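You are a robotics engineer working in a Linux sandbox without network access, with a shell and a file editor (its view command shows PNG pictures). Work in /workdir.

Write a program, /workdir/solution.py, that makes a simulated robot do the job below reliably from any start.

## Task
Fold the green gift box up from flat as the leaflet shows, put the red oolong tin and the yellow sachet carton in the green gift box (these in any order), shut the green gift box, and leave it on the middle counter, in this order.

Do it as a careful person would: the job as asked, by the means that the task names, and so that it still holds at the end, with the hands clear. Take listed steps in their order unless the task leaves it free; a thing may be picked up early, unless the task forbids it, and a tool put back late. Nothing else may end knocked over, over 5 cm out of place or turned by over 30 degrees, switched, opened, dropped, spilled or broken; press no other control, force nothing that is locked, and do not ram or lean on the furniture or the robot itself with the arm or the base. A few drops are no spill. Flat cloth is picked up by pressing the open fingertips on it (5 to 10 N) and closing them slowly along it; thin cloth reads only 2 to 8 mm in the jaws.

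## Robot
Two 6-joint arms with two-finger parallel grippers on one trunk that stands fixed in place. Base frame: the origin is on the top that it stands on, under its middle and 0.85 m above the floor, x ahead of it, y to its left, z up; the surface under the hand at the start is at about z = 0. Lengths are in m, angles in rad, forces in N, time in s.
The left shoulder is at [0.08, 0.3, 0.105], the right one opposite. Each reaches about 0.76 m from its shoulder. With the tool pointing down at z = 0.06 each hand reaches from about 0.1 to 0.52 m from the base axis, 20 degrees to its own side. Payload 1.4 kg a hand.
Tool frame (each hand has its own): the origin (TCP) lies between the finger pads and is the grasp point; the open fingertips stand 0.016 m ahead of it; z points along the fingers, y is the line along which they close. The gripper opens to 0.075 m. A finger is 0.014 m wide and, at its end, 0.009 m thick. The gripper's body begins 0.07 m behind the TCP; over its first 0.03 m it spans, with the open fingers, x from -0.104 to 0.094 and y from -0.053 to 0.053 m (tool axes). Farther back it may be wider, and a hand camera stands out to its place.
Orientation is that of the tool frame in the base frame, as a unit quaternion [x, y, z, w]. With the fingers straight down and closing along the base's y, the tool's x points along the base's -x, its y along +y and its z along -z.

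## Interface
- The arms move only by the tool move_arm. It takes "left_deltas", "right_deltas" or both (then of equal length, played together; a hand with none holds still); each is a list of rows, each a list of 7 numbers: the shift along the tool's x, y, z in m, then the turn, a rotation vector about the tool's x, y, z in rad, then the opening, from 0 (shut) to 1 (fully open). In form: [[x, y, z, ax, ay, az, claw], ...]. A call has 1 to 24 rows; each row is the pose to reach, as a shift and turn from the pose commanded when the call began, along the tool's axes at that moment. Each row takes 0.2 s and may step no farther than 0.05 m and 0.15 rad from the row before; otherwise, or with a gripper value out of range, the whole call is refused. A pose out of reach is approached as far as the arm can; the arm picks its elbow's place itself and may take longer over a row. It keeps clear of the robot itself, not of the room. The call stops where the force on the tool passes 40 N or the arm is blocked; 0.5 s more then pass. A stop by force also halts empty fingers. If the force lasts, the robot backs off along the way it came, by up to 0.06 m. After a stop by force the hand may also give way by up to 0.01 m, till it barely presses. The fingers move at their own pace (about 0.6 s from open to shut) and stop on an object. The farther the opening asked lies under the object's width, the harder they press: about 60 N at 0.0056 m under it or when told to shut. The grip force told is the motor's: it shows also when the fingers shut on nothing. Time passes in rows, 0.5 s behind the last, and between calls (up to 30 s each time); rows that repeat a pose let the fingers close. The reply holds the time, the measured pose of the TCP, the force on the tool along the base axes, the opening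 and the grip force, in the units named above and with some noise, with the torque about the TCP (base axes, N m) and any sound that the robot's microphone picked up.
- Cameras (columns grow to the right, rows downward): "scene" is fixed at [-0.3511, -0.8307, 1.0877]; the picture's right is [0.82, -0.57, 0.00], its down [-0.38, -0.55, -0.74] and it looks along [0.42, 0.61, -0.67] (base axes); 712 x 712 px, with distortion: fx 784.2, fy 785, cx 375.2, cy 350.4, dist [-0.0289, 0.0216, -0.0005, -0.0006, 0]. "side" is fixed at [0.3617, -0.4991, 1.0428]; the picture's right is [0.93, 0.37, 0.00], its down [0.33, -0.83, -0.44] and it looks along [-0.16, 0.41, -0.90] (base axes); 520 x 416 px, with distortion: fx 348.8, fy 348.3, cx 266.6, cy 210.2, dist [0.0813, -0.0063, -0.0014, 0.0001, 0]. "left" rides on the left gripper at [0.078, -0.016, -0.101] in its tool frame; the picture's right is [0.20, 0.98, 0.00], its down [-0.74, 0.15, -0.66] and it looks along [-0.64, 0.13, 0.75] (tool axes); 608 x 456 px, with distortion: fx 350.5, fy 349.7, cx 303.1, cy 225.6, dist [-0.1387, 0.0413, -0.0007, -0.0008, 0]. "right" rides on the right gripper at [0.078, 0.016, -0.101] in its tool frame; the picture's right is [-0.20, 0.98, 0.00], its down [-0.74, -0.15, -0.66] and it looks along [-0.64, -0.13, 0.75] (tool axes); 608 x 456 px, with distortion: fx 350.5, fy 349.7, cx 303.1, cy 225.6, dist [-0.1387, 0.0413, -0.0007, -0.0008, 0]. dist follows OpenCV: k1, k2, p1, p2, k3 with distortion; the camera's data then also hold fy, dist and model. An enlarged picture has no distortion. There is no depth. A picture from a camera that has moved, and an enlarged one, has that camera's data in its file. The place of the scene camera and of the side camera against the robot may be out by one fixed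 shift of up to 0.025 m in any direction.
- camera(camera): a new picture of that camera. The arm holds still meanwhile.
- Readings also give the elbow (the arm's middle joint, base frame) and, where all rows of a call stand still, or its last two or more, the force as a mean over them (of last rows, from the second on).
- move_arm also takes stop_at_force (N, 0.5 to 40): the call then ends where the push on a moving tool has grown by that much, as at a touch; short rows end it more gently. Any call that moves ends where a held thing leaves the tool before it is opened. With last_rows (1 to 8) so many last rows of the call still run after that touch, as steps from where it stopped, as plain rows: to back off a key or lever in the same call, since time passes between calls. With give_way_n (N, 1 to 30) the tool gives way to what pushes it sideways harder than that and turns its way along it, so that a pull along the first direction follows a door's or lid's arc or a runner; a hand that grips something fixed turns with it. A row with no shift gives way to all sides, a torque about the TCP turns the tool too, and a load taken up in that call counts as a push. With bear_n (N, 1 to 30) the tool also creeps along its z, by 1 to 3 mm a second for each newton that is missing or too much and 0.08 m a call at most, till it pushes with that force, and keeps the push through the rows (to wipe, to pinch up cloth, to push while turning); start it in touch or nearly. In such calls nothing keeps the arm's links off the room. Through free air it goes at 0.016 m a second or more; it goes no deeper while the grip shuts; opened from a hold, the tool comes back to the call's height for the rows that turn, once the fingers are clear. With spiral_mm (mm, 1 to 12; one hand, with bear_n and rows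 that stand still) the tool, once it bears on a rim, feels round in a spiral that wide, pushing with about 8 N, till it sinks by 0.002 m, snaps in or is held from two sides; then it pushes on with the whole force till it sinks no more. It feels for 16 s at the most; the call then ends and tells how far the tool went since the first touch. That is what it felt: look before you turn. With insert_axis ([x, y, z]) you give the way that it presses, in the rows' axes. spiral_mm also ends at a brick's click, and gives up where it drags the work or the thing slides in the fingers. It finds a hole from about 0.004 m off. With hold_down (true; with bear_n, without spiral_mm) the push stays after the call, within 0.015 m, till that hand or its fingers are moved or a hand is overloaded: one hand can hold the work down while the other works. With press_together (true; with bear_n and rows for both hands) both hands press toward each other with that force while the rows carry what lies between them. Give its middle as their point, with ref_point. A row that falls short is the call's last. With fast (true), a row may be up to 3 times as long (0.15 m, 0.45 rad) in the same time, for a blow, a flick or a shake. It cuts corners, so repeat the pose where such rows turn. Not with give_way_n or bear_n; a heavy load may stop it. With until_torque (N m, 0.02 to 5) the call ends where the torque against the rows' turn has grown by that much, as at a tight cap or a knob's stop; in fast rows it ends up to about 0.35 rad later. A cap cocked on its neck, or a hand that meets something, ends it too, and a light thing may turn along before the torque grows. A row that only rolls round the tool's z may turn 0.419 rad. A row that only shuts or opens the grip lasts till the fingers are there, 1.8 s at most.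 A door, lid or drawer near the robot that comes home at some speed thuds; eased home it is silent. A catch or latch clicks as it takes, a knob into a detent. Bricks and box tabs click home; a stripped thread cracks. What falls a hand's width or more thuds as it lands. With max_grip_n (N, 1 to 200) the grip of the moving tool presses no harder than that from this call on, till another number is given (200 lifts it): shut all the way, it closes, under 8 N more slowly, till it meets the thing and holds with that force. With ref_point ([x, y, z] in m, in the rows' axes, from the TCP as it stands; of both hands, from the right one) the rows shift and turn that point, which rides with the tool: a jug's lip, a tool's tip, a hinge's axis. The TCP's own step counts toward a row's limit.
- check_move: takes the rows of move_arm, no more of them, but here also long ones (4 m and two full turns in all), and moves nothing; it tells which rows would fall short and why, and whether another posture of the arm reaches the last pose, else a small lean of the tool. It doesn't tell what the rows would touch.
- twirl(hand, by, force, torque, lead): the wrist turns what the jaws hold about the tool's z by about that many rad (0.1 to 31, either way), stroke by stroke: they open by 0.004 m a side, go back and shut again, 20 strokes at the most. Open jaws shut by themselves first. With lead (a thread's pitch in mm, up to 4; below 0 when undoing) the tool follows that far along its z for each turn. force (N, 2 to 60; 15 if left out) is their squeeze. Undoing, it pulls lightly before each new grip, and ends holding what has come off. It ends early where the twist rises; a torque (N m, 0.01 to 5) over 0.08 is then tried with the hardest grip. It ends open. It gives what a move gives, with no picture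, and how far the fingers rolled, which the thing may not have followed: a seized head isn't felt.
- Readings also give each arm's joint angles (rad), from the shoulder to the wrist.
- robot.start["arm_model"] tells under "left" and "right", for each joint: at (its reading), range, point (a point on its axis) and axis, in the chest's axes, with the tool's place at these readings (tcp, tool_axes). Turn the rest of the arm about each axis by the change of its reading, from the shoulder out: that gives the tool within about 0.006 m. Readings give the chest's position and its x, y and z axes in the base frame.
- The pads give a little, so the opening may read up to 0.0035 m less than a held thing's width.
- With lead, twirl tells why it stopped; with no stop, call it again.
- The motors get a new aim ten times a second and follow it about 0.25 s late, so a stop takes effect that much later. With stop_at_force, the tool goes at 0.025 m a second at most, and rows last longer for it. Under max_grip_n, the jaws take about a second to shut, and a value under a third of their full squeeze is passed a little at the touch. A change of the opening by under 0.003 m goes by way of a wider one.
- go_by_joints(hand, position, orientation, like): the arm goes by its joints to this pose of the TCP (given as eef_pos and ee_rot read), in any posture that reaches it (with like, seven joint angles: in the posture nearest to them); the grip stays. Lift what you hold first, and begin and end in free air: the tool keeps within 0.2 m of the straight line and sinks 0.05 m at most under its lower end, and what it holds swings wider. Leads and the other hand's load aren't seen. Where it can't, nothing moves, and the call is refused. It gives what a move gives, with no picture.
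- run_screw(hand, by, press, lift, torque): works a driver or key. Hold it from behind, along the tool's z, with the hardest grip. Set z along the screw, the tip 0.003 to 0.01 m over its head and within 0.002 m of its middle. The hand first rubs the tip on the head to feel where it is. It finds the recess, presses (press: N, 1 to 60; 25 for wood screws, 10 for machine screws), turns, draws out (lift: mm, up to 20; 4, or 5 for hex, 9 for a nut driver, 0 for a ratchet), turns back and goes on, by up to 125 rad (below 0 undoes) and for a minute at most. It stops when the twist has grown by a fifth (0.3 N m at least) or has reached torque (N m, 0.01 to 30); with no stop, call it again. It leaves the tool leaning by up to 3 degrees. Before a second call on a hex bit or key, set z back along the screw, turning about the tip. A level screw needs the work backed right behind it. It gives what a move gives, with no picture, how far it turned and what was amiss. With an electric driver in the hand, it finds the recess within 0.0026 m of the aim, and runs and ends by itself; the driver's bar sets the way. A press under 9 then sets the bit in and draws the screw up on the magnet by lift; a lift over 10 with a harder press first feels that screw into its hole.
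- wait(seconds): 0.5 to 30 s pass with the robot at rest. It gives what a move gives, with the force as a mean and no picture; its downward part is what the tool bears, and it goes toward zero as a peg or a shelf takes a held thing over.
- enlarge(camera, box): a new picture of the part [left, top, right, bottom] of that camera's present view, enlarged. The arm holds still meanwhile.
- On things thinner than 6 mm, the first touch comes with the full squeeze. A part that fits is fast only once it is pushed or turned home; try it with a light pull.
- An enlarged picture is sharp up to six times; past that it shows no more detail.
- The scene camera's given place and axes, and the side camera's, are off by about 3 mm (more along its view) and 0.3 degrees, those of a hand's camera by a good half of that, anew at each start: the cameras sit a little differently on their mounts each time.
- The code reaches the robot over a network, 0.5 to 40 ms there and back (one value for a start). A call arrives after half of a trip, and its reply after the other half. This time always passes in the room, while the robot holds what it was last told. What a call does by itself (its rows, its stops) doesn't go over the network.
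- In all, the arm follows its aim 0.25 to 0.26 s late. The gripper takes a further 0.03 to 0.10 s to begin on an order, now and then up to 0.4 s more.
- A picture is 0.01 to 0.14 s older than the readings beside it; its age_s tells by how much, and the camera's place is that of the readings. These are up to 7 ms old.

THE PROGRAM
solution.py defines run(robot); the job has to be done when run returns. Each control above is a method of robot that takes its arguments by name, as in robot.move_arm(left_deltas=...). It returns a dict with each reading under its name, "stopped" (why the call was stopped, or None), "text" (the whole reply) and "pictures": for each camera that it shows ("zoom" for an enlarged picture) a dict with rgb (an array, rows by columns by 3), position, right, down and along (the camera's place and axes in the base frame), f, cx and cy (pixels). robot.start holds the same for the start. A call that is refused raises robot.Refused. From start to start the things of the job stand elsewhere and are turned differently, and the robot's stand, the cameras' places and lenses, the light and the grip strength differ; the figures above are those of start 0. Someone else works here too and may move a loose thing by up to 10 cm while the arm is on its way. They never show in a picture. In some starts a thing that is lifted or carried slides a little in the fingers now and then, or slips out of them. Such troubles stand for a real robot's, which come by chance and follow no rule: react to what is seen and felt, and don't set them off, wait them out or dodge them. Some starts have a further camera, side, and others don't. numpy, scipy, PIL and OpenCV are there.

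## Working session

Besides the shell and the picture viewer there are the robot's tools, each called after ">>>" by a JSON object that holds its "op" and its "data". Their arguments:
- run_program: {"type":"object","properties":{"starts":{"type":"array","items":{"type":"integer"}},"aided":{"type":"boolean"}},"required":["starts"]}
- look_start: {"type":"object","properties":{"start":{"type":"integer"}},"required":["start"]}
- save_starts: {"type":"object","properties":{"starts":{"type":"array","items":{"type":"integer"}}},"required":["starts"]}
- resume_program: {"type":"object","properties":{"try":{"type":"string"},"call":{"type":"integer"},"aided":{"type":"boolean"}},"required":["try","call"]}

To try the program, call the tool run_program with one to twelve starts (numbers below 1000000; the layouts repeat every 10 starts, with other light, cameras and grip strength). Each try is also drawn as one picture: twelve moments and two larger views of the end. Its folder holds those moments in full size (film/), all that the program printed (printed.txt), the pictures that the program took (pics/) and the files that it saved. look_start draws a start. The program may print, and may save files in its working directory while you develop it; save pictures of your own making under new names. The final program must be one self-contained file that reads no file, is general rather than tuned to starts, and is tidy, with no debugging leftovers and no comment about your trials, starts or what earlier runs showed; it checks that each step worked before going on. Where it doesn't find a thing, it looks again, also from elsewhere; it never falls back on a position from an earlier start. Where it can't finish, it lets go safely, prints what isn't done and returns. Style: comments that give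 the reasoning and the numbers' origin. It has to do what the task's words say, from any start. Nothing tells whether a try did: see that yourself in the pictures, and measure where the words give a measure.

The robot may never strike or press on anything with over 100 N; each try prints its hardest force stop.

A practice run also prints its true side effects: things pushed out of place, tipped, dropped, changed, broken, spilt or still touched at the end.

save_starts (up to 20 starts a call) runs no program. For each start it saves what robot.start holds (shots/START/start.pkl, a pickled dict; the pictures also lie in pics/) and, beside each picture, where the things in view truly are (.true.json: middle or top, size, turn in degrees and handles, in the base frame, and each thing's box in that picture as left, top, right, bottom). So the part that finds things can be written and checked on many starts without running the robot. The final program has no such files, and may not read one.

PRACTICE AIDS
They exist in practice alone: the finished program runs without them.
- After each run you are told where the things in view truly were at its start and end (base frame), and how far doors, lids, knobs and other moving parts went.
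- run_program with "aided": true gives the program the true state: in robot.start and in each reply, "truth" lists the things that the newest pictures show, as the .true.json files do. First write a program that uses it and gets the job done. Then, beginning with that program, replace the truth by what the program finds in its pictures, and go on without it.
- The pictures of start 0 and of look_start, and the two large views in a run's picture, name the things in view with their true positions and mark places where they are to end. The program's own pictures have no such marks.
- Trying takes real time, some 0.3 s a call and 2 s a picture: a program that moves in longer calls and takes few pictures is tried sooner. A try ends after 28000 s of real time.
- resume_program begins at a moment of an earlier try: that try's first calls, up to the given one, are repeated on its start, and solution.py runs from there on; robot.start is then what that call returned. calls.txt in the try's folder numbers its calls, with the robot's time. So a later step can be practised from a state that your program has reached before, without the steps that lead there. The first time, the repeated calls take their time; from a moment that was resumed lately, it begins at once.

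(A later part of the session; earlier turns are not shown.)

```bash
cd /workdir; cat src/d_motion.py
```

```text
# ---------------------------------------------------------------------------------- moving

OPEN = 75.    # the jaws' full opening
HELD = grid((-30, 0, 30), (-11, 11), [13.])    # balls of 17 mm that stand for an item in the jaws
# The controller keeps hand and wrist off the robot itself by more than their own size.
SHY = np.r_[[7] * IN_FINGERS, [0] * 20, 9, 9, 15, 0, 0, 0, 0, -7]


def way(T=None, opening=None, force=None):
    """A waypoint: tool pose, jaw opening and the force to exert. What is left out stays as it is."""
    return T, opening, None if force is None else np.asarray(force, float)


def as_way(point):
    return point if isinstance(point, tuple) else way(point)


def from_rod(points, a, b):
    share = np.clip(np.sum((points - a) * (b - a), -1) / np.sum((b - a) ** 2, -1), 0, 1)
    return norm(points - a - share[..., None] * (b - a), axis=-1)


def from_balls(points, others, radii):
    points, others = np.float32(points), np.float32(others)
    squares = np.sum(points ** 2, -1)[..., None] + np.sum(others ** 2, -1) - 2 * points @ others.T
    return np.min(np.sqrt(np.maximum(squares, 0)) - np.float32(radii), -1)


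class Arm:
    """What one arm was last told."""

    def __init__(self, reading, joints):
        self.sent = reading    # its command, in the robot's own terms
        self.meant, self.opening, self.force = reading, OPEN, NIL    # and what that stands for
        self.joints, self.trend = joints, np.zeros(6)
        self.adrift = False    # after a stop its command is known only roughly
        self.load = None       # the item in its jaws


class Motion:
    """Moves the fingertips in true coordinates, and takes pictures."""

    def __init__(self, robot):
        self.robot, self.reply, self.world = robot, robot.start, World()
        self.arms = {hand: Arm(self.reading(hand), self.joints(hand)) for hand in HANDS}
        pictures = robot.start['pictures']
        self.mounts = {hand: inv(self.reading(hand)) @ given_pose(pictures[hand]) for hand in HANDS}
        self.tints = collections.defaultdict(list)
        self.wide = {source: self.develop(picture, source) for source, picture in pictures.items()}
        self.fixed = [source for source in ('scene', 'side') if source in pictures]

    def call(self, tool, **arguments):
        try:
            reply = getattr(self.robot, tool)(**arguments)
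        except self.robot.Refused as refusal:
            raise Trouble(f'{tool} was refused: {refusal}')
        if 'left_eef_pos' in reply:
            self.reply = reply
        return reply

    def wait(self, seconds):
        self.call('wait', seconds=seconds)

    def reading(self, hand):
        return pose(np.array(self.reply[hand + '_eef_pos']) * 1e3, Rotation.from_quat(self.reply[hand + '_ee_rot']).as_matrix())

    def joints(self, hand):
        return inverse(hand, self.reading(hand))[0]

    def width(self, hand):
        return self.reply[hand + '_gripper_width'] * 1e3

    def tool(self, hand):
        """Where the tool truly is. Joints that trail by more than their slack bear a load, and bend under it."""
        q, calibration = self.joints(hand), self.world.calibration(hand)
        trail = inverse(hand, self.arms[hand].sent)[0] - q
        load = np.sign(trail) * np.maximum(abs(trail) - SLACK, 0) / GIVE
        return true_tool(hand, calibration, q - flex(calibration) * load)

    def posture(self, hand, T):
        """True joint angles for a true tool pose, and their margin to the limits of the readings."""
        calibration = self.world.calibration(hand)
        q, margin = inverse(hand, inv(footing(hand, calibration)) @ T)
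        read = q - offsets(hand, calibration, q)
        return q, min(margin + .05, np.min(read - LOW), np.min(HIGH - read))

    def body(self, hand):
        """The balls of that arm as it stands."""
        q = self.posture(hand, self.tool(hand))[0]
        return apply(footing(hand, self.world.calibration(hand)), balls(hand, q, self.width(hand))[0])

    # Pictures.

    def develop(self, picture, source):
        self.tints[source].append(tint_of(picture['rgb']))
        post = np.c_[np.r_[np.linspace(*POST, 14), [20 * Z]], [22] * 14 + [50]]
        robot_balls = np.vstack([np.c_[self.body(hand), RADII] for hand in HANDS] + [post])
        return View(picture, source, np.median(self.tints[source], 0), robot_balls, self.mounts.get(source))

    def view(self, source, points=None, margin=30):
        """A new picture, enlarged to these points and a margin round them if any are given."""
        if points is None:
            return self.develop(self.call('camera', camera=source)['pictures'][source], source)
        wide = self.wide[source]
        wide.pose = self.world.camera(wide, self.world.state)
        pixels = wide.pixels(points)
        low, high = pixels.min(0), pixels.max(0)
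        share = np.clip(np.max((high - low + 2 * margin / wide.scale(points.mean(0))) / wide.size), 1 / 6, 1)
        corner = np.clip((low + high - share * wide.size) / 2, 0, (1 - share) * wide.size)
        frame = [int(x) for x in (*corner, *corner + share * wide.size)]
        return self.develop(self.call('enlarge', camera=source, box=frame)['pictures']['zoom'], source)

    # Moves along given ways.

    def command(self, hand, T, force):
        """The pose to ask for: ahead of each joint by its slack, and by what it gives under the force."""
        arm, calibration = self.arms[hand], self.world.calibration(hand)
        q, margin = self.posture(hand, T)
        if margin < -.06:
            raise Trouble(f'a pose is beyond the reach of the {hand} arm')
        push = torques(hand, q, force)[1]
        q = q - offsets(hand, calibration, q)
        moves = abs(q - arm.joints) > .0015
        arm.trend = np.where(moves, np.sign(q - arm.joints), arm.trend / 2)
        arm.joints = np.where(moves, q, arm.joints)
        return forward(hand, np.clip(q + arm.trend * SLACK + (GIVE + flex(calibration)) * push, LOW + .02, HIGH - .02))

    def move(self, hand, *ways, **options):
        self.move_together({hand: ways}, **options)

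    def move_together(self, ways, step=8, swing=4.6, rest=0, **options):
        """Passes through waypoints, in rows of at most step mm and swing degrees, and rests for some rows."""
        rows = {hand: [] for hand in ways}
        for points in zip(*ways.values()):
            legs, count = {}, 1
            for hand, point in zip(ways, points):
                arm = self.arms[hand]
                start = arm.meant, arm.opening, arm.force
                legs[hand] = start, [old if new is None else new for old, new in zip(start, as_way(point))]
                arm.meant, arm.opening, arm.force = legs[hand][1]
                distance, angle = gap(start[0], arm.meant)
                # The arm is ten times softer sideways, so a change of force there is a long step.
                pressing = norm((arm.force - start[2]) * [1, 1, .2]) / 2
                count = max(count, int(np.ceil(max(distance / step, angle / swing, pressing) - 1e-6)))
            for share in np.arange(1, count + 1) / count:
                for hand, ((T0, w0, F0), (T1, w1, F1)) in legs.items():
                    rows[hand].append((self.command(hand, mix(T0, T1, share), F0 + share * (F1 - F0)), w0 + share * (w1 - w0)))
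        self.send({hand: part + part[-1:] * rest for hand, part in rows.items()}, options)

    def send(self, rows, options):
        """Plays rows of (command, opening), 24 to a call and within the limits of a row."""
        for _ in range(40):
            batch, origin, last = {hand: [] for hand in rows}, [], {hand: self.arms[hand].sent for hand in rows}
            for i, row in enumerate(zip(*rows.values())):
                count = int(max(np.max(np.divide(gap(last[hand], T), (49, 8.4))) for hand, (T, _) in zip(rows, row))) + 1
                for hand, (T, opening) in zip(rows, row):
                    batch[hand] += [(mix(last[hand], T, share), opening) for share in np.arange(1, count + 1) / count]
                    last[hand] = T
                origin += [i] * count
            deltas = {}
            for hand, part in batch.items():
                steps = [(inv(self.arms[hand].sent) @ T, opening) for T, opening in part[:24]]
                deltas[hand + '_deltas'] = [np.r_[T[:3, 3] / 1e3, np.radians(rotvec(T[:3, :3])), np.clip(opening / OPEN, 0, 1)].tolist()
                                            for T, opening in steps]
            reply = self.call('move_arm', **deltas, **options)
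            stop = reply['stopped'] or next((line for line in reply['text'].split('\n') if 'out of reach' in line), None)
            if stop is None:
                for hand, part in batch.items():
                    self.arms[hand].sent = part[:24][-1][0]
                if len(origin) <= 24:
                    return
                rows = {hand: part[24:] for hand, part in batch.items()}
                continue
            # A stop sets the commands of both hands to where they are.
            resting = {hand: (arm.sent, arm.opening) for hand, arm in self.arms.items()}
            for hand in HANDS if reply['stopped'] else rows:
                self.arms[hand].sent, self.arms[hand].adrift = self.reading(hand), True
            # Card that gives way between the jaws is taken for a thing that has left them: go on.
            if 'left the tool' not in stop or any(arm.load for arm in self.arms.values()):
                raise Trouble(stop)
            done = min(int(re.search(r'row (\d+)', stop).group(1)), len(origin)) - 1
            rows = {hand: batch[hand][done:] if hand in batch else [resting[hand]] * (len(origin) - done) for hand in HANDS}
        raise Trouble('a move was stopped again and again')

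    def feel(self, poses):
        """How much higher than these poses the fingertips meet a surface. 5 mm too deep is about 15 N."""
        self.move_together({hand: [up(3) @ T, up(-5) @ T] for hand, T in poses.items()}, step=3)
        return {hand: (apply(self.tool(hand), TIP) - apply(T, TIP))[2] + .03 * max(self.reply[hand + '_wrist_force'][2], 0)
                for hand, T in poses.items()}

    # Moves through free air.

    def gaps(self, hand, q, opening, poses=None):
        """Gap from each ball of this arm, at each row of joint angles, to each obstacle."""
        world, q = self.world, np.atleast_2d(q)
        poses = fold(world.angles, world.box) if poses is None else poses
        stand, own = footing(hand, world.calibration(hand)), balls(hand, q, opening)
        points, radii = own[:, :IN_HAND + 8], RADII[:IN_HAND + 8]
        if self.arms[hand].load:
            *_, knuckle, _, _, R = links(hand, q)
            points = np.concatenate([points, knuckle[:, None] + (HELD + HAND) @ np.swapaxes(R, 1, 2)], 1)
            radii = np.r_[radii, [17] * len(HELD)]
        points, gaps = apply(stand, points), {}
        for name, outside in zip(NAMES, OUTSIDE):
            u, v, z = np.moveaxis(apply(inv(poses[name]), points), -1, 0)
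            gaps[name] = np.hypot(lookup(outside, u, v), np.maximum(abs(z - CARD / 2) - CARD / 2, 0)) - radii
        for name, T in world.items.items():
            gaps[name] = norm(np.maximum(abs(apply(inv(T), points)) - ITEMS[name] / 2, 0), axis=-1) - radii
        gaps['counter'] = points[..., 2] - radii
        if world.leaflet:
            foot, right, left = world.leaflet
            before = (foot + LEAFLET_LEAN * points[..., 2] - points[..., 0]) * .91
            beside = np.maximum(right - points[..., 1], points[..., 1] - left) - 30
            gaps['leaflet'] = np.maximum(before, beside) - radii - 5
        gaps['other arm'] = from_balls(points, self.body(OTHER[hand]), RADII) - radii - 8
        near, foot = own[:, :IN_HAND + 3], FOOT[hand]
        gaps['robot'] = np.min([from_rod(near, foot - 100 * Z, foot - 31 * Z) - 62,
                                from_rod(near, own[:, IN_HAND + 13, None], own[:, IN_HAND + 8, None]) - 45,
                                norm(near - 26 * Z, axis=-1) - 50, from_rod(near, *POST) - 19,
                                norm(near - [-17, foot[1], -2], axis=-1) - 138], 0) - RADII[:IN_HAND + 3] - SHY
        return gaps

    def room(self, hand, q, opening):
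        return np.min([part.min(1) for part in self.gaps(hand, q, opening).values()], 0)

    def route(self, hand, q0, q1, opening, wanted=16):
        """Joint angles along a way with room all along: straight if that will do, else bent at three
        points that a random search finds. Near its ends it needs only the room that these have."""
        shares, lever = np.linspace(0, 1, 25), np.array([300, 350, 300, 240, 170, 80.])
        spline = np.array([np.interp(shares, [0, .2, .5, .8, 1], row) for row in np.eye(5)[1:4]])
        ends = np.minimum(self.room(hand, [q0, q1], opening), wanted)

        def judge(bends):
            paths = q0 + shares[:, None] * (q1 - q0) + np.einsum('ks,nkj->nsj', spline, bends)
            room = self.room(hand, paths.reshape(-1, 6), opening).reshape(len(bends), -1)
            strides = norm(np.diff(paths, axis=1) * lever, axis=2)
            gone = np.c_[np.zeros(len(bends)), np.cumsum(strides, 1)]
            needed = np.minimum(wanted, np.minimum(ends[0] + .12 * gone, ends[1] + .12 * (gone[:, -1:] - gone)))
            strain = np.maximum(np.maximum(LOW + .08 - paths, paths - HIGH + .08), 0).sum(2)
            lack = np.maximum(needed - room, 0) + 300 * strain * (shares % 1 > 0)
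            best = np.argmin(gone[:, -1] + 2 * np.sum(lack[:, 1:] * (strides + 10), 1))
            return bends[best], paths[best], lack[best].max()

        chance = np.random.default_rng(len(self.tints['scene']))
        bend, path, lack = judge(np.zeros((1, 3, 6)))
        for round_ in range(36):
            if lack < 1 + round_ / 6 and round_ not in (1, 2):
                break
            nudges = .6 * chance.normal(size=(14, 3, 6)) + .8 * chance.normal(size=(14, 1, 6))
            bend, path, lack = judge(np.r_[[bend, .85 * bend], bend + nudges * chance.choice([10, 28, 70], (14, 1, 1)) / lever])
        if lack > wanted + 5:
            raise Blocked(f'there is no free way for the {hand} hand')
        return path

    def travel(self, hand, T, opening=None):
        """Takes a hand through free air to a pose, at up to 170 mm/s."""
        arm = self.arms[hand]
        opening = arm.opening if opening is None else opening
        arm.meant, arm.force = self.tool(hand), NIL
        span = self.width(hand) if arm.load else max(opening, arm.opening)
        path = self.route(hand, self.posture(hand, arm.meant)[0], self.posture(hand, T)[0], span)
        stand = footing(hand, self.world.calibration(hand))
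        poses = [stand @ forward(hand, q) for q in path]
        kept = poses[:1]
        for this, following in zip(poses[1:], poses[2:]):
            if np.any(np.greater(gap(kept[-1], following), (34, 6.5))):
                kept.append(this)
        self.move(hand, *[way(P, opening) for P in kept[1:] + [T]], step=35, swing=6.6)
        if arm.adrift:    # an absolute command puts the record right again
            self.call('go_by_joints', hand=hand, position=(arm.sent[:3, 3] / 1e3).tolist(),
                      orientation=Rotation.from_matrix(arm.sent[:3, :3]).as_quat().tolist(), like=self.reply[hand + '_joint angles'])
            arm.adrift = False
```

```bash
cd /workdir; cat src/e_bench.py
```

```text
# ---------------------------------------------------------------------------------- looking and holding

HAND_AT = {1: 'left', -1: 'right'}
SHUT_TIP = grid((-7, 7), (-8, 8), [16])    # corners of the shut fingertips, as the task gives them


def against(angles, panel, point, R, opening=0, anchor=TIP):
    """The pose (box frame) that has the fingers just touch a panel's outer face, near a point of the blank."""
    T = fold(angles)[panel]
    tool = at(apply(T, [*point, 0]), R, anchor)
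    u, v, z = apply(inv(T) @ tool, fingers(opening)).T
    beside, radii = lookup(OUTSIDE[NAMES.index(panel)], u, v), RADII[:IN_FINGERS]
    depth = z + np.sqrt(np.maximum(radii ** 2 - beside ** 2, 0))
    return pose(-T[:3, 2] * np.max(depth[beside < radii], initial=0)) @ tool


def inward(angles, panel):
    """The way (box frame) in which a push folds this panel."""
    return fold(angles)[panel][:3, 2]


def standing(point, R):
    """Shut fingertips with their lowest corner on the level of that point."""
    return up(R[2] @ TIP - np.min(SHUT_TIP @ R[2])) @ at(point, R)


class Bench(Motion):
    """What all steps share: finding things, choosing where to look from, and holding the box."""

    def __init__(self, robot):
        super().__init__(robot)
        self.holder = None    # the hand that holds the box, and where
        self.packed = []

    def box(self):
        return flat(*self.world.state[[0, 1, 5]])

    def before_leaflet(self, distance, most):
        """An x that keeps this distance from the leaflet's foot."""
        return min(most, self.world.leaflet[0] - distance) if self.world.leaflet else most

    def follow(self, hand, *ways, box=None, **options):
        """Like move, with poses and forces in the box's frame."""
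        B = self.box() if box is None else box
        self.move(hand, *[(None if T is None else B @ T, opening, None if force is None else B[:3, :3] @ force)
                          for T, opening, force in map(as_way, ways)], **options)

    def park(self, *hands):
        """Out of the way; stretched out, an arm also hides less from the fixed cameras."""
        for hand in hands:
            options = [at([x, 340 * SIGN[hand], 95], aimed(0, 0, 180)) for x in (370, 300, 230)]
            T = max(options, key=lambda T: min(self.room(hand, self.posture(hand, T)[0], OPEN)[0], 35))
            if np.any(np.greater(gap(self.tool(hand), T), (25, 10))):
                self.travel(hand, T)

    # Looking.

    def viewpoints(self, hand, target, room=18):
        """Poses with room to spare whose camera has the target in the half of its picture above the fingers."""
        options = []
        for azimuth, elevation, distance in grid(range(0, 360, 30), (32, 46, 60), (230, 290)):
            R = aimed(azimuth + 180, 64 - elevation, azimuth)    # the target lies 26 degrees off the fingers' line
            eye = target + distance * turn(np.cross(heading(azimuth), Z), elevation) @ heading(azimuth)
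            T = at(eye, R, self.mounts[hand][:3, 3])
            q, margin = self.posture(hand, T)
            if margin > .16:
                options.append((T, q))
        if not options:
            return []
        spare = self.room(hand, [q for _, q in options], self.arms[hand].opening)
        return [option for option, left in zip(options, spare) if left > room]

    def sight(self, hand, T, points, poses, others):
        """The rays from this hand's camera, were the tool at T, to the points; zero for those it can't see."""
        wide = self.wide[hand]
        wide.pose = T @ self.mounts[hand]
        rays = points - wide.pose[:3, 3]
        far = norm(rays, axis=1)
        rays, pixels = rays / far[:, None], wide.pixels(points)
        seen = (pixels > 25).all(1) & (pixels < wide.size - 25).all(1) & (cast(poses, wide.pose[:3, 3], rays)[0] > far - 6)
        centres = np.r_[apply(T, np.r_[fingers(self.width(hand)), PALM[:20, :3]]), others] - wide.pose[:3, 3]
        radii, along = np.r_[RADII[:IN_FINGERS + 20], RADII] + 4, rays @ centres.T
        seen &= ~np.any((np.sum(centres ** 2, 1) - along ** 2 < radii ** 2) & (along > 0) & (along < far[:, None]), 1)
        return rays * seen[:, None]

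    def face(self, hand, target, points, worth, used=(), room=18):
        """Takes the hand's camera to where the rays to these points are worth most, and not near a posture used
        before. It stays where it is if that is nearly as good."""
        poses, others = fold(self.world.angles, self.world.box), self.body(OTHER[hand])
        here = self.tool(hand), self.posture(hand, self.tool(hand))[0]
        options = [here] + self.viewpoints(hand, target, room)
        merit = np.array([worth(self.sight(hand, T, points, poses, others)) for T, _ in options]) + 1e-6
        merit = merit / merit.max() - [.15 * (i > 0) + .1 * norm(q - here[1]) for i, (_, q) in enumerate(options)]
        merit += [min([1.3] + [norm(q - old) for old in used]) for _, q in options]
        for best in np.argsort(-merit)[:3]:
            if best == 0 or self.way_is_free(hand, options[best][0]):
                break
        return self.posture(hand, self.tool(hand))[0]

    def way_is_free(self, hand, T):
        try:
            self.travel(hand, T)
        except Blocked:
            return False
        return True

    def look(self, hands=(), ranges=(), earlier=()):
        """Fits the box to enlarged pictures of the fixed cameras and to those of these hands."""
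        corners = outlines(fold(self.world.angles, self.world.box)).reshape(-1, 3)
        close = [*earlier, *[self.view(hand) for hand in hands]]
        known = self.world.state.copy(), self.world.covariance.copy()
        views = [self.view(source, corners) for source in self.fixed]
        self.world.update(views + close, dict(ranges), efforts=2)
        if self.world.agreement < POOR_FIT:    # it may have been moved out of the enlarged part
            self.world.state, self.world.covariance = known
            self.world.update([self.view(source, corners, 130) for source in self.fixed] + close, dict(ranges))
        return close

    def inspect(self, hand, outcomes):
        """Measures creases after a step. outcomes gives the least, the likely and the largest angle of each."""
        self.world.expect(angles={name: likely for name, (_, likely, _) in outcomes.items()})
        ranges = {name: (low, high) for name, (low, _, high) in outcomes.items()}
        wanted = list(outcomes)[:2]    # the others merely may have changed on the way
        views, used, panels = [], [], RIM_PANEL[::3]
        for _ in range(3):
            frames = stacked(fold(self.world.angles, self.world.box))[panels]
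            points, groups = carry(frames, RIM_POINT[::3]), [panels == NAMES.index(name) for name in wanted]

            def worth(rays):    # a panel's turn shows best in rays along it
                shows = np.sum(np.cross(rays, frames[:, :3, 2]) ** 2, 1)
                return sum(np.sqrt(shows[group].sum()) for group in groups) + .25 * np.sqrt(rays.any(1).sum())

            used.append(self.face(hand, points[np.any(groups, 0)].mean(0), points, worth, used))
            views = self.look([hand], ranges, views)
            if self.world.agreement > POOR_FIT and all(self.world.spread(name) < 4 for name in wanted):
                return

    def approach(self, hand, T, standoff, opening):
        """Stands off a pose of the box's frame and makes sure that the box is where it was."""
        B = self.box()
        self.travel(hand, B @ pose(standoff) @ T, opening)
        self.look([hand])
        if np.any(np.greater(gap(B, self.box()), (15, 7))):
            raise Trouble('the box is not where it was')
        self.follow(hand, pose(standoff) @ T)

    def get_bearings(self):
        """Finds the blank, and calibrates each arm with its camera's pictures of it from varied postures."""
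        world, views = self.world, list(self.wide.values())
        world.find_blank([self.wide[source] for source in self.fixed])
        world.find_leaflet(views)
        for hand in HANDS:    # straight back from where the leaflet and the wall are
            T = self.tool(hand)
            self.move(hand, pose([min(0, 250 - T[0, 3]), 0, 0]) @ T, step=35)
        if world.agreement < GOOD_FIT:
            world.find_blank([self.view(source) for source in self.fixed])
        if world.agreement < POOR_FIT:
            raise Trouble('the flat green box is not to be seen')
        for hand in HANDS:
            used, good = [], 0
            for u, v in [(200, 0), (150, 100), (0, -150), (150, -100), (0, 150), (-60, 0)] * 2:
                points = apply(world.box, RIM_POINT[::3])
                # Until an arm is calibrated it may be 25 mm off, and the blank's place as much again.
                used.append(self.face(hand, apply(world.box, [u, v, 0]), points,
                                      lambda rays: min(rays.any(1).sum(), 60), used, room=50))
                views.append(self.view(hand))
                if world.calibrate(views[-1]):
                    good += 1
                elif len(used) % 2 == 0:
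                    self.look(ranges={})
                if good == 6:
                    break
            if good < 3:
                raise Trouble(f'the {hand} arm could not be calibrated')
            self.park(hand)
        self.look()
        wide = [self.view(source) for source in self.fixed]
        world.find_leaflet(views + wide)
        for name in ITEMS:
            self.note_item(name, world.find_item(wide, name))

    def note_item(self, name, T):
        self.world.items.pop(name, None)
        if T is not None:
            self.world.items[name] = T

    def locate(self, name, hand=None):
        """Looks for an item where it was, then over the whole counter, and then with the hands' cameras too."""
        close, T = [self.view(hand)] if hand else [], self.world.items.get(name)
        if T is not None:
            T = self.world.find_item(close + [self.view(source, T[None, :3, 3], 170) for source in self.fixed], name)
        if T is None:
            T = self.world.find_item(close + [self.view(source) for source in self.fixed], name)
        for x, y in grid((260, 130), (-200, 200, -400, 400)):
            if T is None:
                searcher, spots = HAND_AT[np.sign(y)], grid((-60, 0, 60), (-60, 0, 60), [10]) + [x, y, 0]
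                self.face(searcher, np.array([x, y, 0]), spots, lambda rays: rays.any(1).sum())
                T = self.world.find_item([self.view(source) for source in (searcher, *self.fixed)], name)
        self.note_item(name, T)
        if T is None:
            raise Trouble(f'the {name} is not to be seen')
        return T

    # Holding. The card is too light to stay put while a crease is bent.

    def holds(self, hand, where):
        return self.holder == (hand, where)

    def pin(self, hand, point, R, force):
        """Presses the shut fingertips on a panel that lies flat."""
        if self.holds(hand, point):
            return
        self.release()
        T = standing([*point, CARD], R)
        self.approach(hand, T, 14 * Z, 0)
        self.holder = hand, point
        T = self.box() @ T
        self.move(hand, way(up(self.feel({hand: T})[hand]) @ T, force=-force * Z))

    def pinch(self, hand, T, where, standoff=35, opening=28):
        """Slides the open jaws over a panel and shuts them. T is in the box's frame."""
        self.release()
        self.approach(hand, T, -standoff * T[:3, 2], opening)
        self.follow(hand, T, step=10)
        self.shut_on_card(hand, T, where)

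    def shut_on_card(self, hand, T, where, **options):
        self.holder = hand, where
        self.follow(hand, way(T, 0), rest=4, **options)
        if not .7 < self.width(hand) < 7:    # the pads give, so 3 mm of card read less
            raise Trouble(f'the jaws missed the {where}')

    def hold_front(self, hand, to, force=9):
        """Pinches the front wall from one side, sets it upright, slides the box to a place and presses it down."""
        side = SIGN[hand]
        along = 34 if 'outer' + LETTER[side] in self.world.locked else 48    # clear of a finished side wall

        def grip(angle):
            return about(HINGE['front'][0], HINGE['front'][1] * (angle - 90)) @ at(
                [-HALF_DEPTH, side * along, 39], aimed(270, 38, 90, side))

        if not self.holds(hand, 'front wall'):
            self.pinch(hand, grip(self.world.angles['front']), 'front wall')
        elif gap(self.box(), to)[0] < 25:
            return
        self.follow(hand, way(grip(89), force=-2 * Z), way(force=-force * Z), box=to, step=12, swing=2.3, rest=1)
        self.world.expect(to, {'front': 89})
        self.look()

    def release(self):
        if self.holder:
            (hand, where), self.holder = self.holder, None
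            self.withdraw(hand, *((28, 45) if isinstance(where, str) else (0, 22)))

    def withdraw(self, hand, opening, distance):
        """Ends any push, opens the jaws and draws the fingers back along their length, as far as the arm can."""
        T = self.tool(hand)
        while distance > 5 and self.posture(hand, T @ up(-distance))[1] < .03:
            distance -= 5
        self.move(hand, way(T, force=NIL), way(opening=opening), *[way()] * (2 * (opening > 0)), T @ up(-distance), step=12)
```

```bash
cd /workdir; sed -n 1,330p src/f_job.py
```

```text
# ---------------------------------------------------------------------------------- the steps
# Folded card springs back: a crease held at some angle for five seconds comes to rest at about
# 0.66 x (angle - 12). So each is folded well past the angle that it is to keep. Of several creases
# in a row, the first to break takes all the folding; so the holder is set right beside the one meant.

SETTLE = 5


def rest_angle(folded):
    return .66 * (folded - 12)


class Job(Bench):
    """The steps of the leaflet, and the choice of the next one."""

    # Making room.

    def tuck_is_free(self):
        """Whether a finger fits between the blank's far end and the leaflet, where both hands reach."""
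        ends = apply(self.box(), [[TUCK_END, 45, 0], [TUCK_END, -45, 0]])
        return (ends[:, 0].max() < self.before_leaflet(28, 400) and abs(ends[:, 1].mean() - 100) < 35
                and abs(wrap(self.world.state[5])) < 20)

    def pull_back(self):
        """Two fingertips in the corners between lid and wings push the blank back and steer it."""
        self.release()
        R, lands = aimed(0, 20, 180), {}

        def corner(side, clear=0):
            return at([205 + clear, side * (WING_FOOT + 8 + clear), 0], R, [7, 0, 16])

        self.travel('left', self.box() @ up(18) @ corner(1, 6), 0)
        self.approach('right', corner(-1, 6), 18 * Z, 0)
        B = self.box()
        heights = self.feel({hand: B @ corner(SIGN[hand], 6) for hand in HANDS})
        # Pushed sideways at its far end, the blank turns about a point 63 mm behind the floor's middle
        # (its centre of friction at u = 55, less 135^2 / 155 for its radius of gyration).
        pivot, length, goal = apply(B, [-63, 0, 0]), TUCK_END + 63, self.before_leaflet(42, 380)
        for back in range(0, 200, 4):
            end = pivot - back * B[:3, 0]
            yaw = np.clip(np.degrees(np.arcsin(np.clip((100 - end[1]) / length, -1, 1))), -15, 15)
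            if end[0] + length * np.cos(np.radians(yaw)) + 45 * abs(np.sin(np.radians(yaw))) < goal:
                break
        stages = [B, pose(-.8 * back * B[:3, 0]) @ B]
        stages += [mix(pose(pivot - .8 * back * B[:3, 0], B[:3, :3]), flat(*end[:2], yaw), share) @ pose([63, 0, 0])
                   for share in (.25, .5, .75, 1)]
        for hand in HANDS:
            lands[hand] = [way(up(heights[hand]) @ B @ corner(SIGN[hand], 6), force=-2 * Z)]
            lands[hand] += [up(heights[hand]) @ stage @ corner(SIGN[hand]) for stage in stages]
        self.move_together(lands, swing=1.7, rest=2)
        self.move_together({hand: [way(stages[-1] @ up(3) @ corner(SIGN[hand], 4), force=NIL),
                                   stages[-1] @ up(50) @ corner(SIGN[hand], 4)] for hand in HANDS}, step=12)
        self.world.expect(stages[-1])
        self.look(HANDS)
        self.park('right')

    # Raising a flat panel. No finger fits under it, so the back of the shut jaws presses on its
    # end and takes it up by friction. From the counter that holds to 45 degrees, which leaves the
    # panel ajar; a second pass then sets the fingers lower than the edge and can go all the way.

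    def lift_edge(self, hand, crease, along, orientation, angle, holder, force):
        point, axis, out = HINGE[crease]
        panel, length = {'tuck': ('tuck', TUCK_END - LID_END), 'front': ('front', HEIGHT)}.get(
            crease, ('inner' + crease[-1], INNER_END - OUTER_END))
        start = max(self.world.angles[crease], 0)

        def edge(bent):
            return apply(fold({crease: bent})[panel], point + along * axis + length * out - CARD / 2 * Z)

        below = np.clip(edge(start)[2] - 2, 0, 13) if start > 6 else 0
        start, level = (start if below else 0), 0

        def touch(bent, off=0, above=0):
            R = orientation(bent)
            lower = below * (Z if bent < 90 else fold({crease: bent})[panel][:3, :3] @ out)
            return at(edge(bent) - lower + off * out + (level + above) * Z, R, [0, -8 * np.sign(R[:, 1] @ out), 16])

        def push(bent):
            return -out * np.interp(bent, [45, 90, 150], [force, 3, 1.5]) + Z * np.interp(bent, [90, 150], [0, -3])

        holder(self.box() @ touch(start, 8, 30))
        self.approach(hand, touch(start, 8), (18 + below) * Z, 0)
        if below < 4:
            level = self.feel({hand: self.box() @ touch(start, 6, .4)})[hand] + .4
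        self.follow(hand, way(touch(start, 6), force=NIL), touch(start), way(force=push(0)), step=3)
        self.follow(hand, touch(start, 0, 2), step=1)
        rising = np.linspace(start + 2, angle, 12)[1:]
        self.follow(hand, *[way(touch(bent), force=push(bent)) for bent in rising], step=4 if angle < 60 else 6)
        self.wait(SETTLE if angle > 100 else 3)
        rest = .9 * rest_angle(angle)
        self.follow(hand, way(touch(angle - 10), force=push(angle) / 3),
                    *[way(touch(bent, 2), force=NIL) for bent in np.linspace(angle - 15, rest, 5)],
                    touch(rest, 10), touch(rest, 10, 30))
        return max(start - 5, -3), rest_angle(angle) - 2, rest_angle(angle) + 14

    def held_by(self, hand, point, R, force):
        """A holder for lift_edge. The other hand goes near its work first, while it still has a way there."""
        def holder(waiting):
            if not self.holds(hand, point):
                self.release()
                self.travel(OTHER[hand], waiting, 0)
                self.pin(hand, point, R, force)
        return holder

    def lift_tuck(self):
        """The tuck becomes the handle for all that hangs on the back wall."""
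        ajar = self.world.angles['tuck'] > 12
        outcome = self.lift_edge('left', 'tuck', 0, lambda bent: aimed(180, -3, 90), 90 if ajar else 46,
                                 self.held_by('right', (145, 0), aimed(20, 35, 270), 25), 5.5 if ajar else 7)
        self.inspect('left', {'tuck': outcome})

    def pinch_tuck(self):
        """Gives the grip's pose in the tuck's frame. A tuck that leans out is set upright by the shutting jaws."""
        self.release()
        self.park('right')
        angles = self.world.angles
        upright = max(angles['tuck'], 90 - angles['back'] - angles['lid'])
        grip = inv(fold({'tuck': 90})['tuck']) @ at(HINGE['tuck'][0] + [0, 3, 14], aimed(0, 0, 90))
        T = fold({**angles, 'tuck': upright})['tuck'] @ grip
        wide = pose([28 * np.sin(np.radians(upright - angles['tuck'])) + 2, 0, 0]) @ T
        self.approach('left', wide, 45 * Z, 68)
        self.follow('left', wide, step=12)
        self.shut_on_card('left', T, 'tuck', step=3)
        self.world.expect(angles={'tuck': upright})
        return T

    def front_place(self):
        """Turned like this, the blank's front lies clear of the post and the raised lid clear of the leaflet."""
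        return flat(self.before_leaflet(175, 213), 40, -28)

    def slide(self, hand, T, to):
        self.follow(hand, T, box=to, step=12, swing=2.3, rest=1)
        self.world.expect(to)

    def raise_lid(self):
        """Bends the back crease by the tuck, which makes the blank short enough to be slid out from under the post."""
        T = self.pinch_tuck()
        start = self.world.angles['back']
        self.slide('left', T, flat(self.before_leaflet(270, 125), 90, 0))
        self.holder = None    # the left hand keeps its pinch while the right one pins a side flap
        self.pin('right', (25, -170), aimed(90, 15, 215), 25)
        back, tuck = HINGE['back'][0], HINGE['tuck'][0]
        grip = about(back, start * Y) @ inv(self.box()) @ self.arms['left'].meant

        def raised(angle, pull):
            # The tuck is let out and the hand leant over, or the wrist would run out of travel;
            # a pull of 2 mm keeps lid and back wall in line.
            return (about(back, -angle * Y) @ pose([pull * min(1, angle / 20), 0, 0])
                    @ about(tuck, np.interp(angle, [0, 30, 100], [0, 20, 65]) * Y)
                    @ about(tuck + 15 * Z, -np.interp(angle, [30, 70], [0, 15]) * X) @ grip)

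        self.follow('left', *[raised(angle, 2) for angle in np.linspace(start, 85, 13)[1:]], step=10)
        self.wait(SETTLE)
        self.follow('left', *[raised(angle, 0) for angle in np.linspace(85, 48, 5)[1:]], step=10)
        self.world.expect(angles={'back': 45, 'tuck': 58})
        self.release()
        self.holder = 'left', 'tuck'
        self.park('right')
        self.slide('left', raised(48, 0), self.front_place())
        self.release()
        self.inspect('left', {'back': (-3, 38, 60), 'tuck': (20, 48, 80), 'lid': (-12, 0, 45)})

    def slide_by_tuck(self):
        self.slide('left', self.pinch_tuck(), self.front_place())
        self.release()
        self.inspect('left', {'tuck': (20, 50, 80)})

    # Leaflet, picture 2: front and back walls.

    def lift_front(self):
        def orientation(bent):    # leaning aside keeps the wrist off the raised lid
            return turn(X, -np.interp(bent, [45, 90, 120], [0, 25, 30])) @ aimed(0, np.interp(bent, [45, 90, 144], [-3, 0, 15]), 90)

        ajar = self.world.angles['front'] > 12
        outcome = self.lift_edge('left', 'front', 38, orientation, 144 if ajar else 46,
                                 self.held_by('right', (8, -35), aimed(140, 28, 260), 28), 6 if ajar else 8)
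        if ajar:
            self.release()
        self.inspect('left', {'front': outcome, 'front earL': (-20, -5, 10)} if ajar else {'front': outcome})

    def fold_back(self):
        """Pinched by its ear, the back wall can be folded against the counter. Past 137 degrees the ears
        bear on the floor, and a fingertip of the other hand presses it on to about 149."""
        self.release()
        self.park('left')
        start, to = self.world.angles['back'], flat(self.before_leaflet(135, 255), 15, 0)
        z, x = unit([-.669, .743, 0]), unit([-.743, -.669, 0])    # in the ear's plane, 42 degrees off its length
        grip = at([HALF_DEPTH + 38, -98, CARD / 2], np.c_[x, np.cross(z, x), z])
        self.pinch('right', fold({'back': start})['back'] @ grip, 'back ear', 45, 30)
        B = self.box()
        self.move('right', *[way(mix(B, to, min((angle - start) / 45, 1)) @ fold({'back': angle})['back'] @ grip, force=-3 * Z)
                             for angle in np.linspace(start, 137, 9)[1:]], step=10, rest=1)
        self.world.expect(to, {'back': 133, 'lid': 0})
        self.look(ranges={'back': (100, 145), 'lid': (-25, 15)})
        angles = self.world.angles

        def press(angle):
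            return against({**angles, 'back': angle}, 'back', (HALF_DEPTH + 50, 45), aimed(270, 15, 200))

        self.approach('left', press(angles['back'] - 4), [8, 0, 20], 0)
        self.follow('left', press(angles['back'] - 4), way(press(angles['back']), force=-3 * Z), step=4)
        self.release()
        self.follow('left', *[way(press(angle), force=-6 * Z) for angle in (145, 151, 156)], step=3)
        self.wait(SETTLE + 1)
        self.follow('left', way(press(140), force=NIL), press(125), pose([5, 5, 0]) @ press(110),
                    pose([15, 30, 0]) @ press(100), pose([20, 90, 15]) @ press(100), step=10)
        self.world.expect(angles={'back earL': -12, 'back earR': -12, 'lid': 0, 'back': 85})
        self.park('right')
        self.inspect('left', {'back': (40, 85, 110), 'front': (50, 82, 100), 'lid': (-20, 0, 25), 'tuck': (20, 48, 70)})

    # Pictures 3 to 5, one side after the other: the hand of that side works and the other one holds.

    def side_place(self, side):
        return flat(self.before_leaflet(135, 242), -35 * side, 0)

    def break_top(self, side):
        """The crease over the outer wall must be broken first. Else the inner wall alone folds, and lands on the ears."""
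        hand, other, k = HAND_AT[side], HAND_AT[-side], LETTER[side]
        point = (-10, 101 * side)
        if not self.holds(other, point) and np.any(np.greater(gap(self.box(), self.side_place(side)), (18, 8))):
            self.release()
            self.park(hand)
            self.hold_front(other, self.side_place(side), 2)
        outcome = self.lift_edge(hand, 'top' + k, -20 * side, lambda bent: aimed(270, -3, 180, side), 50,
                                 self.held_by(other, point, aimed(45, 36, 195, side), 22), 6)
        self.inspect(hand, {'top' + k: outcome, 'inner' + k: (-5, 1, 30), 'outer' + k: (-3, 0, 30)})

    def fold_ear(self, side, wall):
        """Pushes low on the ear: higher up, the push would tip its wall over instead."""
        hand, ear = HAND_AT[side], f'{wall} ear{LETTER[side]}'
        self.hold_front(HAND_AT[-side], self.side_place(side))
        # fold, and the hand's azimuth, tilt and camera that keep it clear of the lid and the other hand
        table = {'back': [(0, 308, 45, 220), (45, 308, 45, 218), (90, 305, 45, 218), (120, 300, 46, 222), (150, 300, 46, 225)],
                 'front': [(0, 325, 35, 205), (45, 320, 35, 220), (90, 310, 35, 225), (120, 300, 35, 232), (150, 290, 35, 235)]}[wall]
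        start, point = self.world.angles[ear], ((HALF_DEPTH + 11) * (1 if wall == 'back' else -1), side * (EAR_FOOT + 40))

        def push(angle, force=0):
            angles = {'back': 87, 'front': 88, ear: angle}
            return way(against(angles, ear, point, aimed(*blend(angle, table), side)), force=force * inward(angles, ear))

        behind = pose(3 * Z - 6 * push(start, 1.5)[2]) @ push(start)[0]
        self.approach(hand, behind, [0, 10 * side, 18], 0)
        self.follow(hand, behind, step=6)
        self.follow(hand, *[push(angle, 1.5) for angle in np.linspace(start, 136, 13)], step=10)
        self.wait(SETTLE)
        self.follow(hand, *[push(angle) for angle in np.linspace(136, 78, 6)], pose([0, 40 * side, 30]) @ push(78)[0], step=12)
        self.inspect(hand, {ear: (start - 10, 84, 120)})

    @staticmethod
    def astride_side(side, point, tilt, forward, opening):
        """Jaws that open across a side wall, with the edge of the outer pad at a point."""
        return at(point, turn(X, -side * tilt) @ aimed(0, forward, 180), [0, side * opening / 2, 16])

    def raise_side(self, side):
        """Sets the inner wall upright with one finger, pinches it, and bends the outer wall's foot by it."""
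        hand, k = HAND_AT[side], LETTER[side]
        self.hold_front(HAND_AT[-side], self.side_place(side))
        angles = self.world.angles

        def end(top):
            return apply(fold({'outer' + k: angles['outer' + k] * (90 - top) / 70, 'top' + k: top})['inner' + k], [-22, side * INNER_END, 0])

        start = angles['top' + k] + angles['inner' + k]
        below = np.clip(end(start)[2] - 2.5, 0, 13)

        def touch(top, off=0, force=0):
            point = end(top) + [0, side * off, -below]
            opening = np.clip(abs(point[1]) - 132, 18, OPEN)    # the inner finger stays over the outer wall
            return way(self.astride_side(side, point, 3, np.interp(top, [35, 88], [0, 20]), opening), opening, -side * force * Y)

        def held(outer):
            level = turn(X, -side * 8 * outer / 90)
            crease = apply(fold({'outer' + k: outer})['outer' + k], [-8, side * OUTER_END, CARD / 2])
            return at(crease + 38 * level[:, 2], level @ aimed(0, 20, 180))

        T, opening, _ = touch(start, 7)
        self.approach(hand, T, 22 * Z, opening)
        self.follow(hand, T, step=6)
        self.follow(hand, touch(start), touch(start, force=4), step=3)
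        self.follow(hand, *[touch(top, force=np.interp(top, [25, 60, 88], [4, 2.5, 1])) for top in np.linspace(start, 88, 9)[1:]], step=5)
        self.follow(hand, way(held(0), 15, NIL), way(opening=0), step=6, rest=3)
        if self.width(hand) > .7:
            self.follow(hand, *[way(held(outer), force=1.5 * inward({'outer' + k: outer}, 'outer' + k))
                                for outer in np.linspace(0, 90, 9)[1:]], step=7, rest=2)
            self.wait(SETTLE)
            self.follow(hand, *[way(held(outer), force=NIL) for outer in (80, 68, 55)])
        T = inv(self.box()) @ self.arms[hand].meant
        self.follow(hand, way(opening=8), way(up(8) @ T, 45), way(pose([0, 5 * side, 45]) @ T, 52))
        self.inspect(hand, {'outer' + k: (-3, 47, 75), 'top' + k: (-3, 24, 80), 'inner' + k: (-5, 1, 60)})

    def set_back_upright(self, side):
        """A wall that leans out lifts its ear's corner into the way of the wall that is rolled over it."""
        hand, wing, angles = HAND_AT[side], 'wing' + LETTER[side], self.world.angles
        self.hold_front(HAND_AT[-side], self.side_place(side))

        def push(back):
            return against({**angles, 'back': back}, wing, (150, 88 * side), aimed(262, 42, 175, side))

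        behind = pose([8, 0, 0]) @ push(angles['back'])
        self.approach(hand, behind, [10, 25 * side, 15], 0)
        self.follow(hand, behind, push(angles['back']), push(95), step=5, rest=3)
        self.follow(hand, push(78), pose([8, 50 * side, 30]) @ push(78))
        self.inspect(hand, {'back': (60, 88, 100)})

    def roll_side(self, side):
        """One finger sweeps the inner wall up and over the ears; then the jaws, astride the wall, squeeze it home."""
        hand, k = HAND_AT[side], LETTER[side]
        self.hold_front(HAND_AT[-side], self.side_place(side))
        chain = ['outer' + k, 'top' + k, 'inner' + k]
        start = [self.world.angles[name] for name in chain]

        def sweep(angles, tilt, forward, u, opening, force):
            angles, R = dict(zip(chain, angles)), turn(X, -side * tilt) @ aimed(0, forward, 180)
            T = against(angles, chain[2], (u, side * (TOP_END + 26)), R, opening, [0, -side * (opening / 2 + 4), 16])
            return way(T, opening, force * inward(angles, chain[2]))

        def astride(tilt, opening, depth, outer=90):
            point = apply(fold({chain[0]: outer})[chain[0]], [-4, side * (OUTER_END - depth), 0])
            return way(self.astride_side(side, point, tilt, 33, opening), opening, NIL)

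        if sum(start) < 150:
            first = sweep(start, 36, 20, -5, 44, 1.5)
            self.approach(hand, pose([0, 7 * side, 0]) @ first[0], [0, 12 * side, 8], 44)
            self.follow(hand, pose([0, 7 * side, 0]) @ first[0], first,
                        *[sweep(np.maximum(angles, start), *rest) for angles, *rest in (
                            ((70, 45, 5), 36, 30, 0, 44, 1.5), ((90, 55, 8), 36, 35, 3, 44, 1.5),
                            ((90, 75, 10), 34, 36, 3, 42, 2.5), ((90, 92, 12), 30, 36, 2, 40, 3))], step=7)
        else:    # rolled over already, but not locked
            self.approach(hand, astride(20, 66, -12, start[0] - 8)[0], 10 * Z, 66)
            self.follow(hand, astride(20, 66, 14, start[0] - 8), astride(20, 50, 18), step=6)
```

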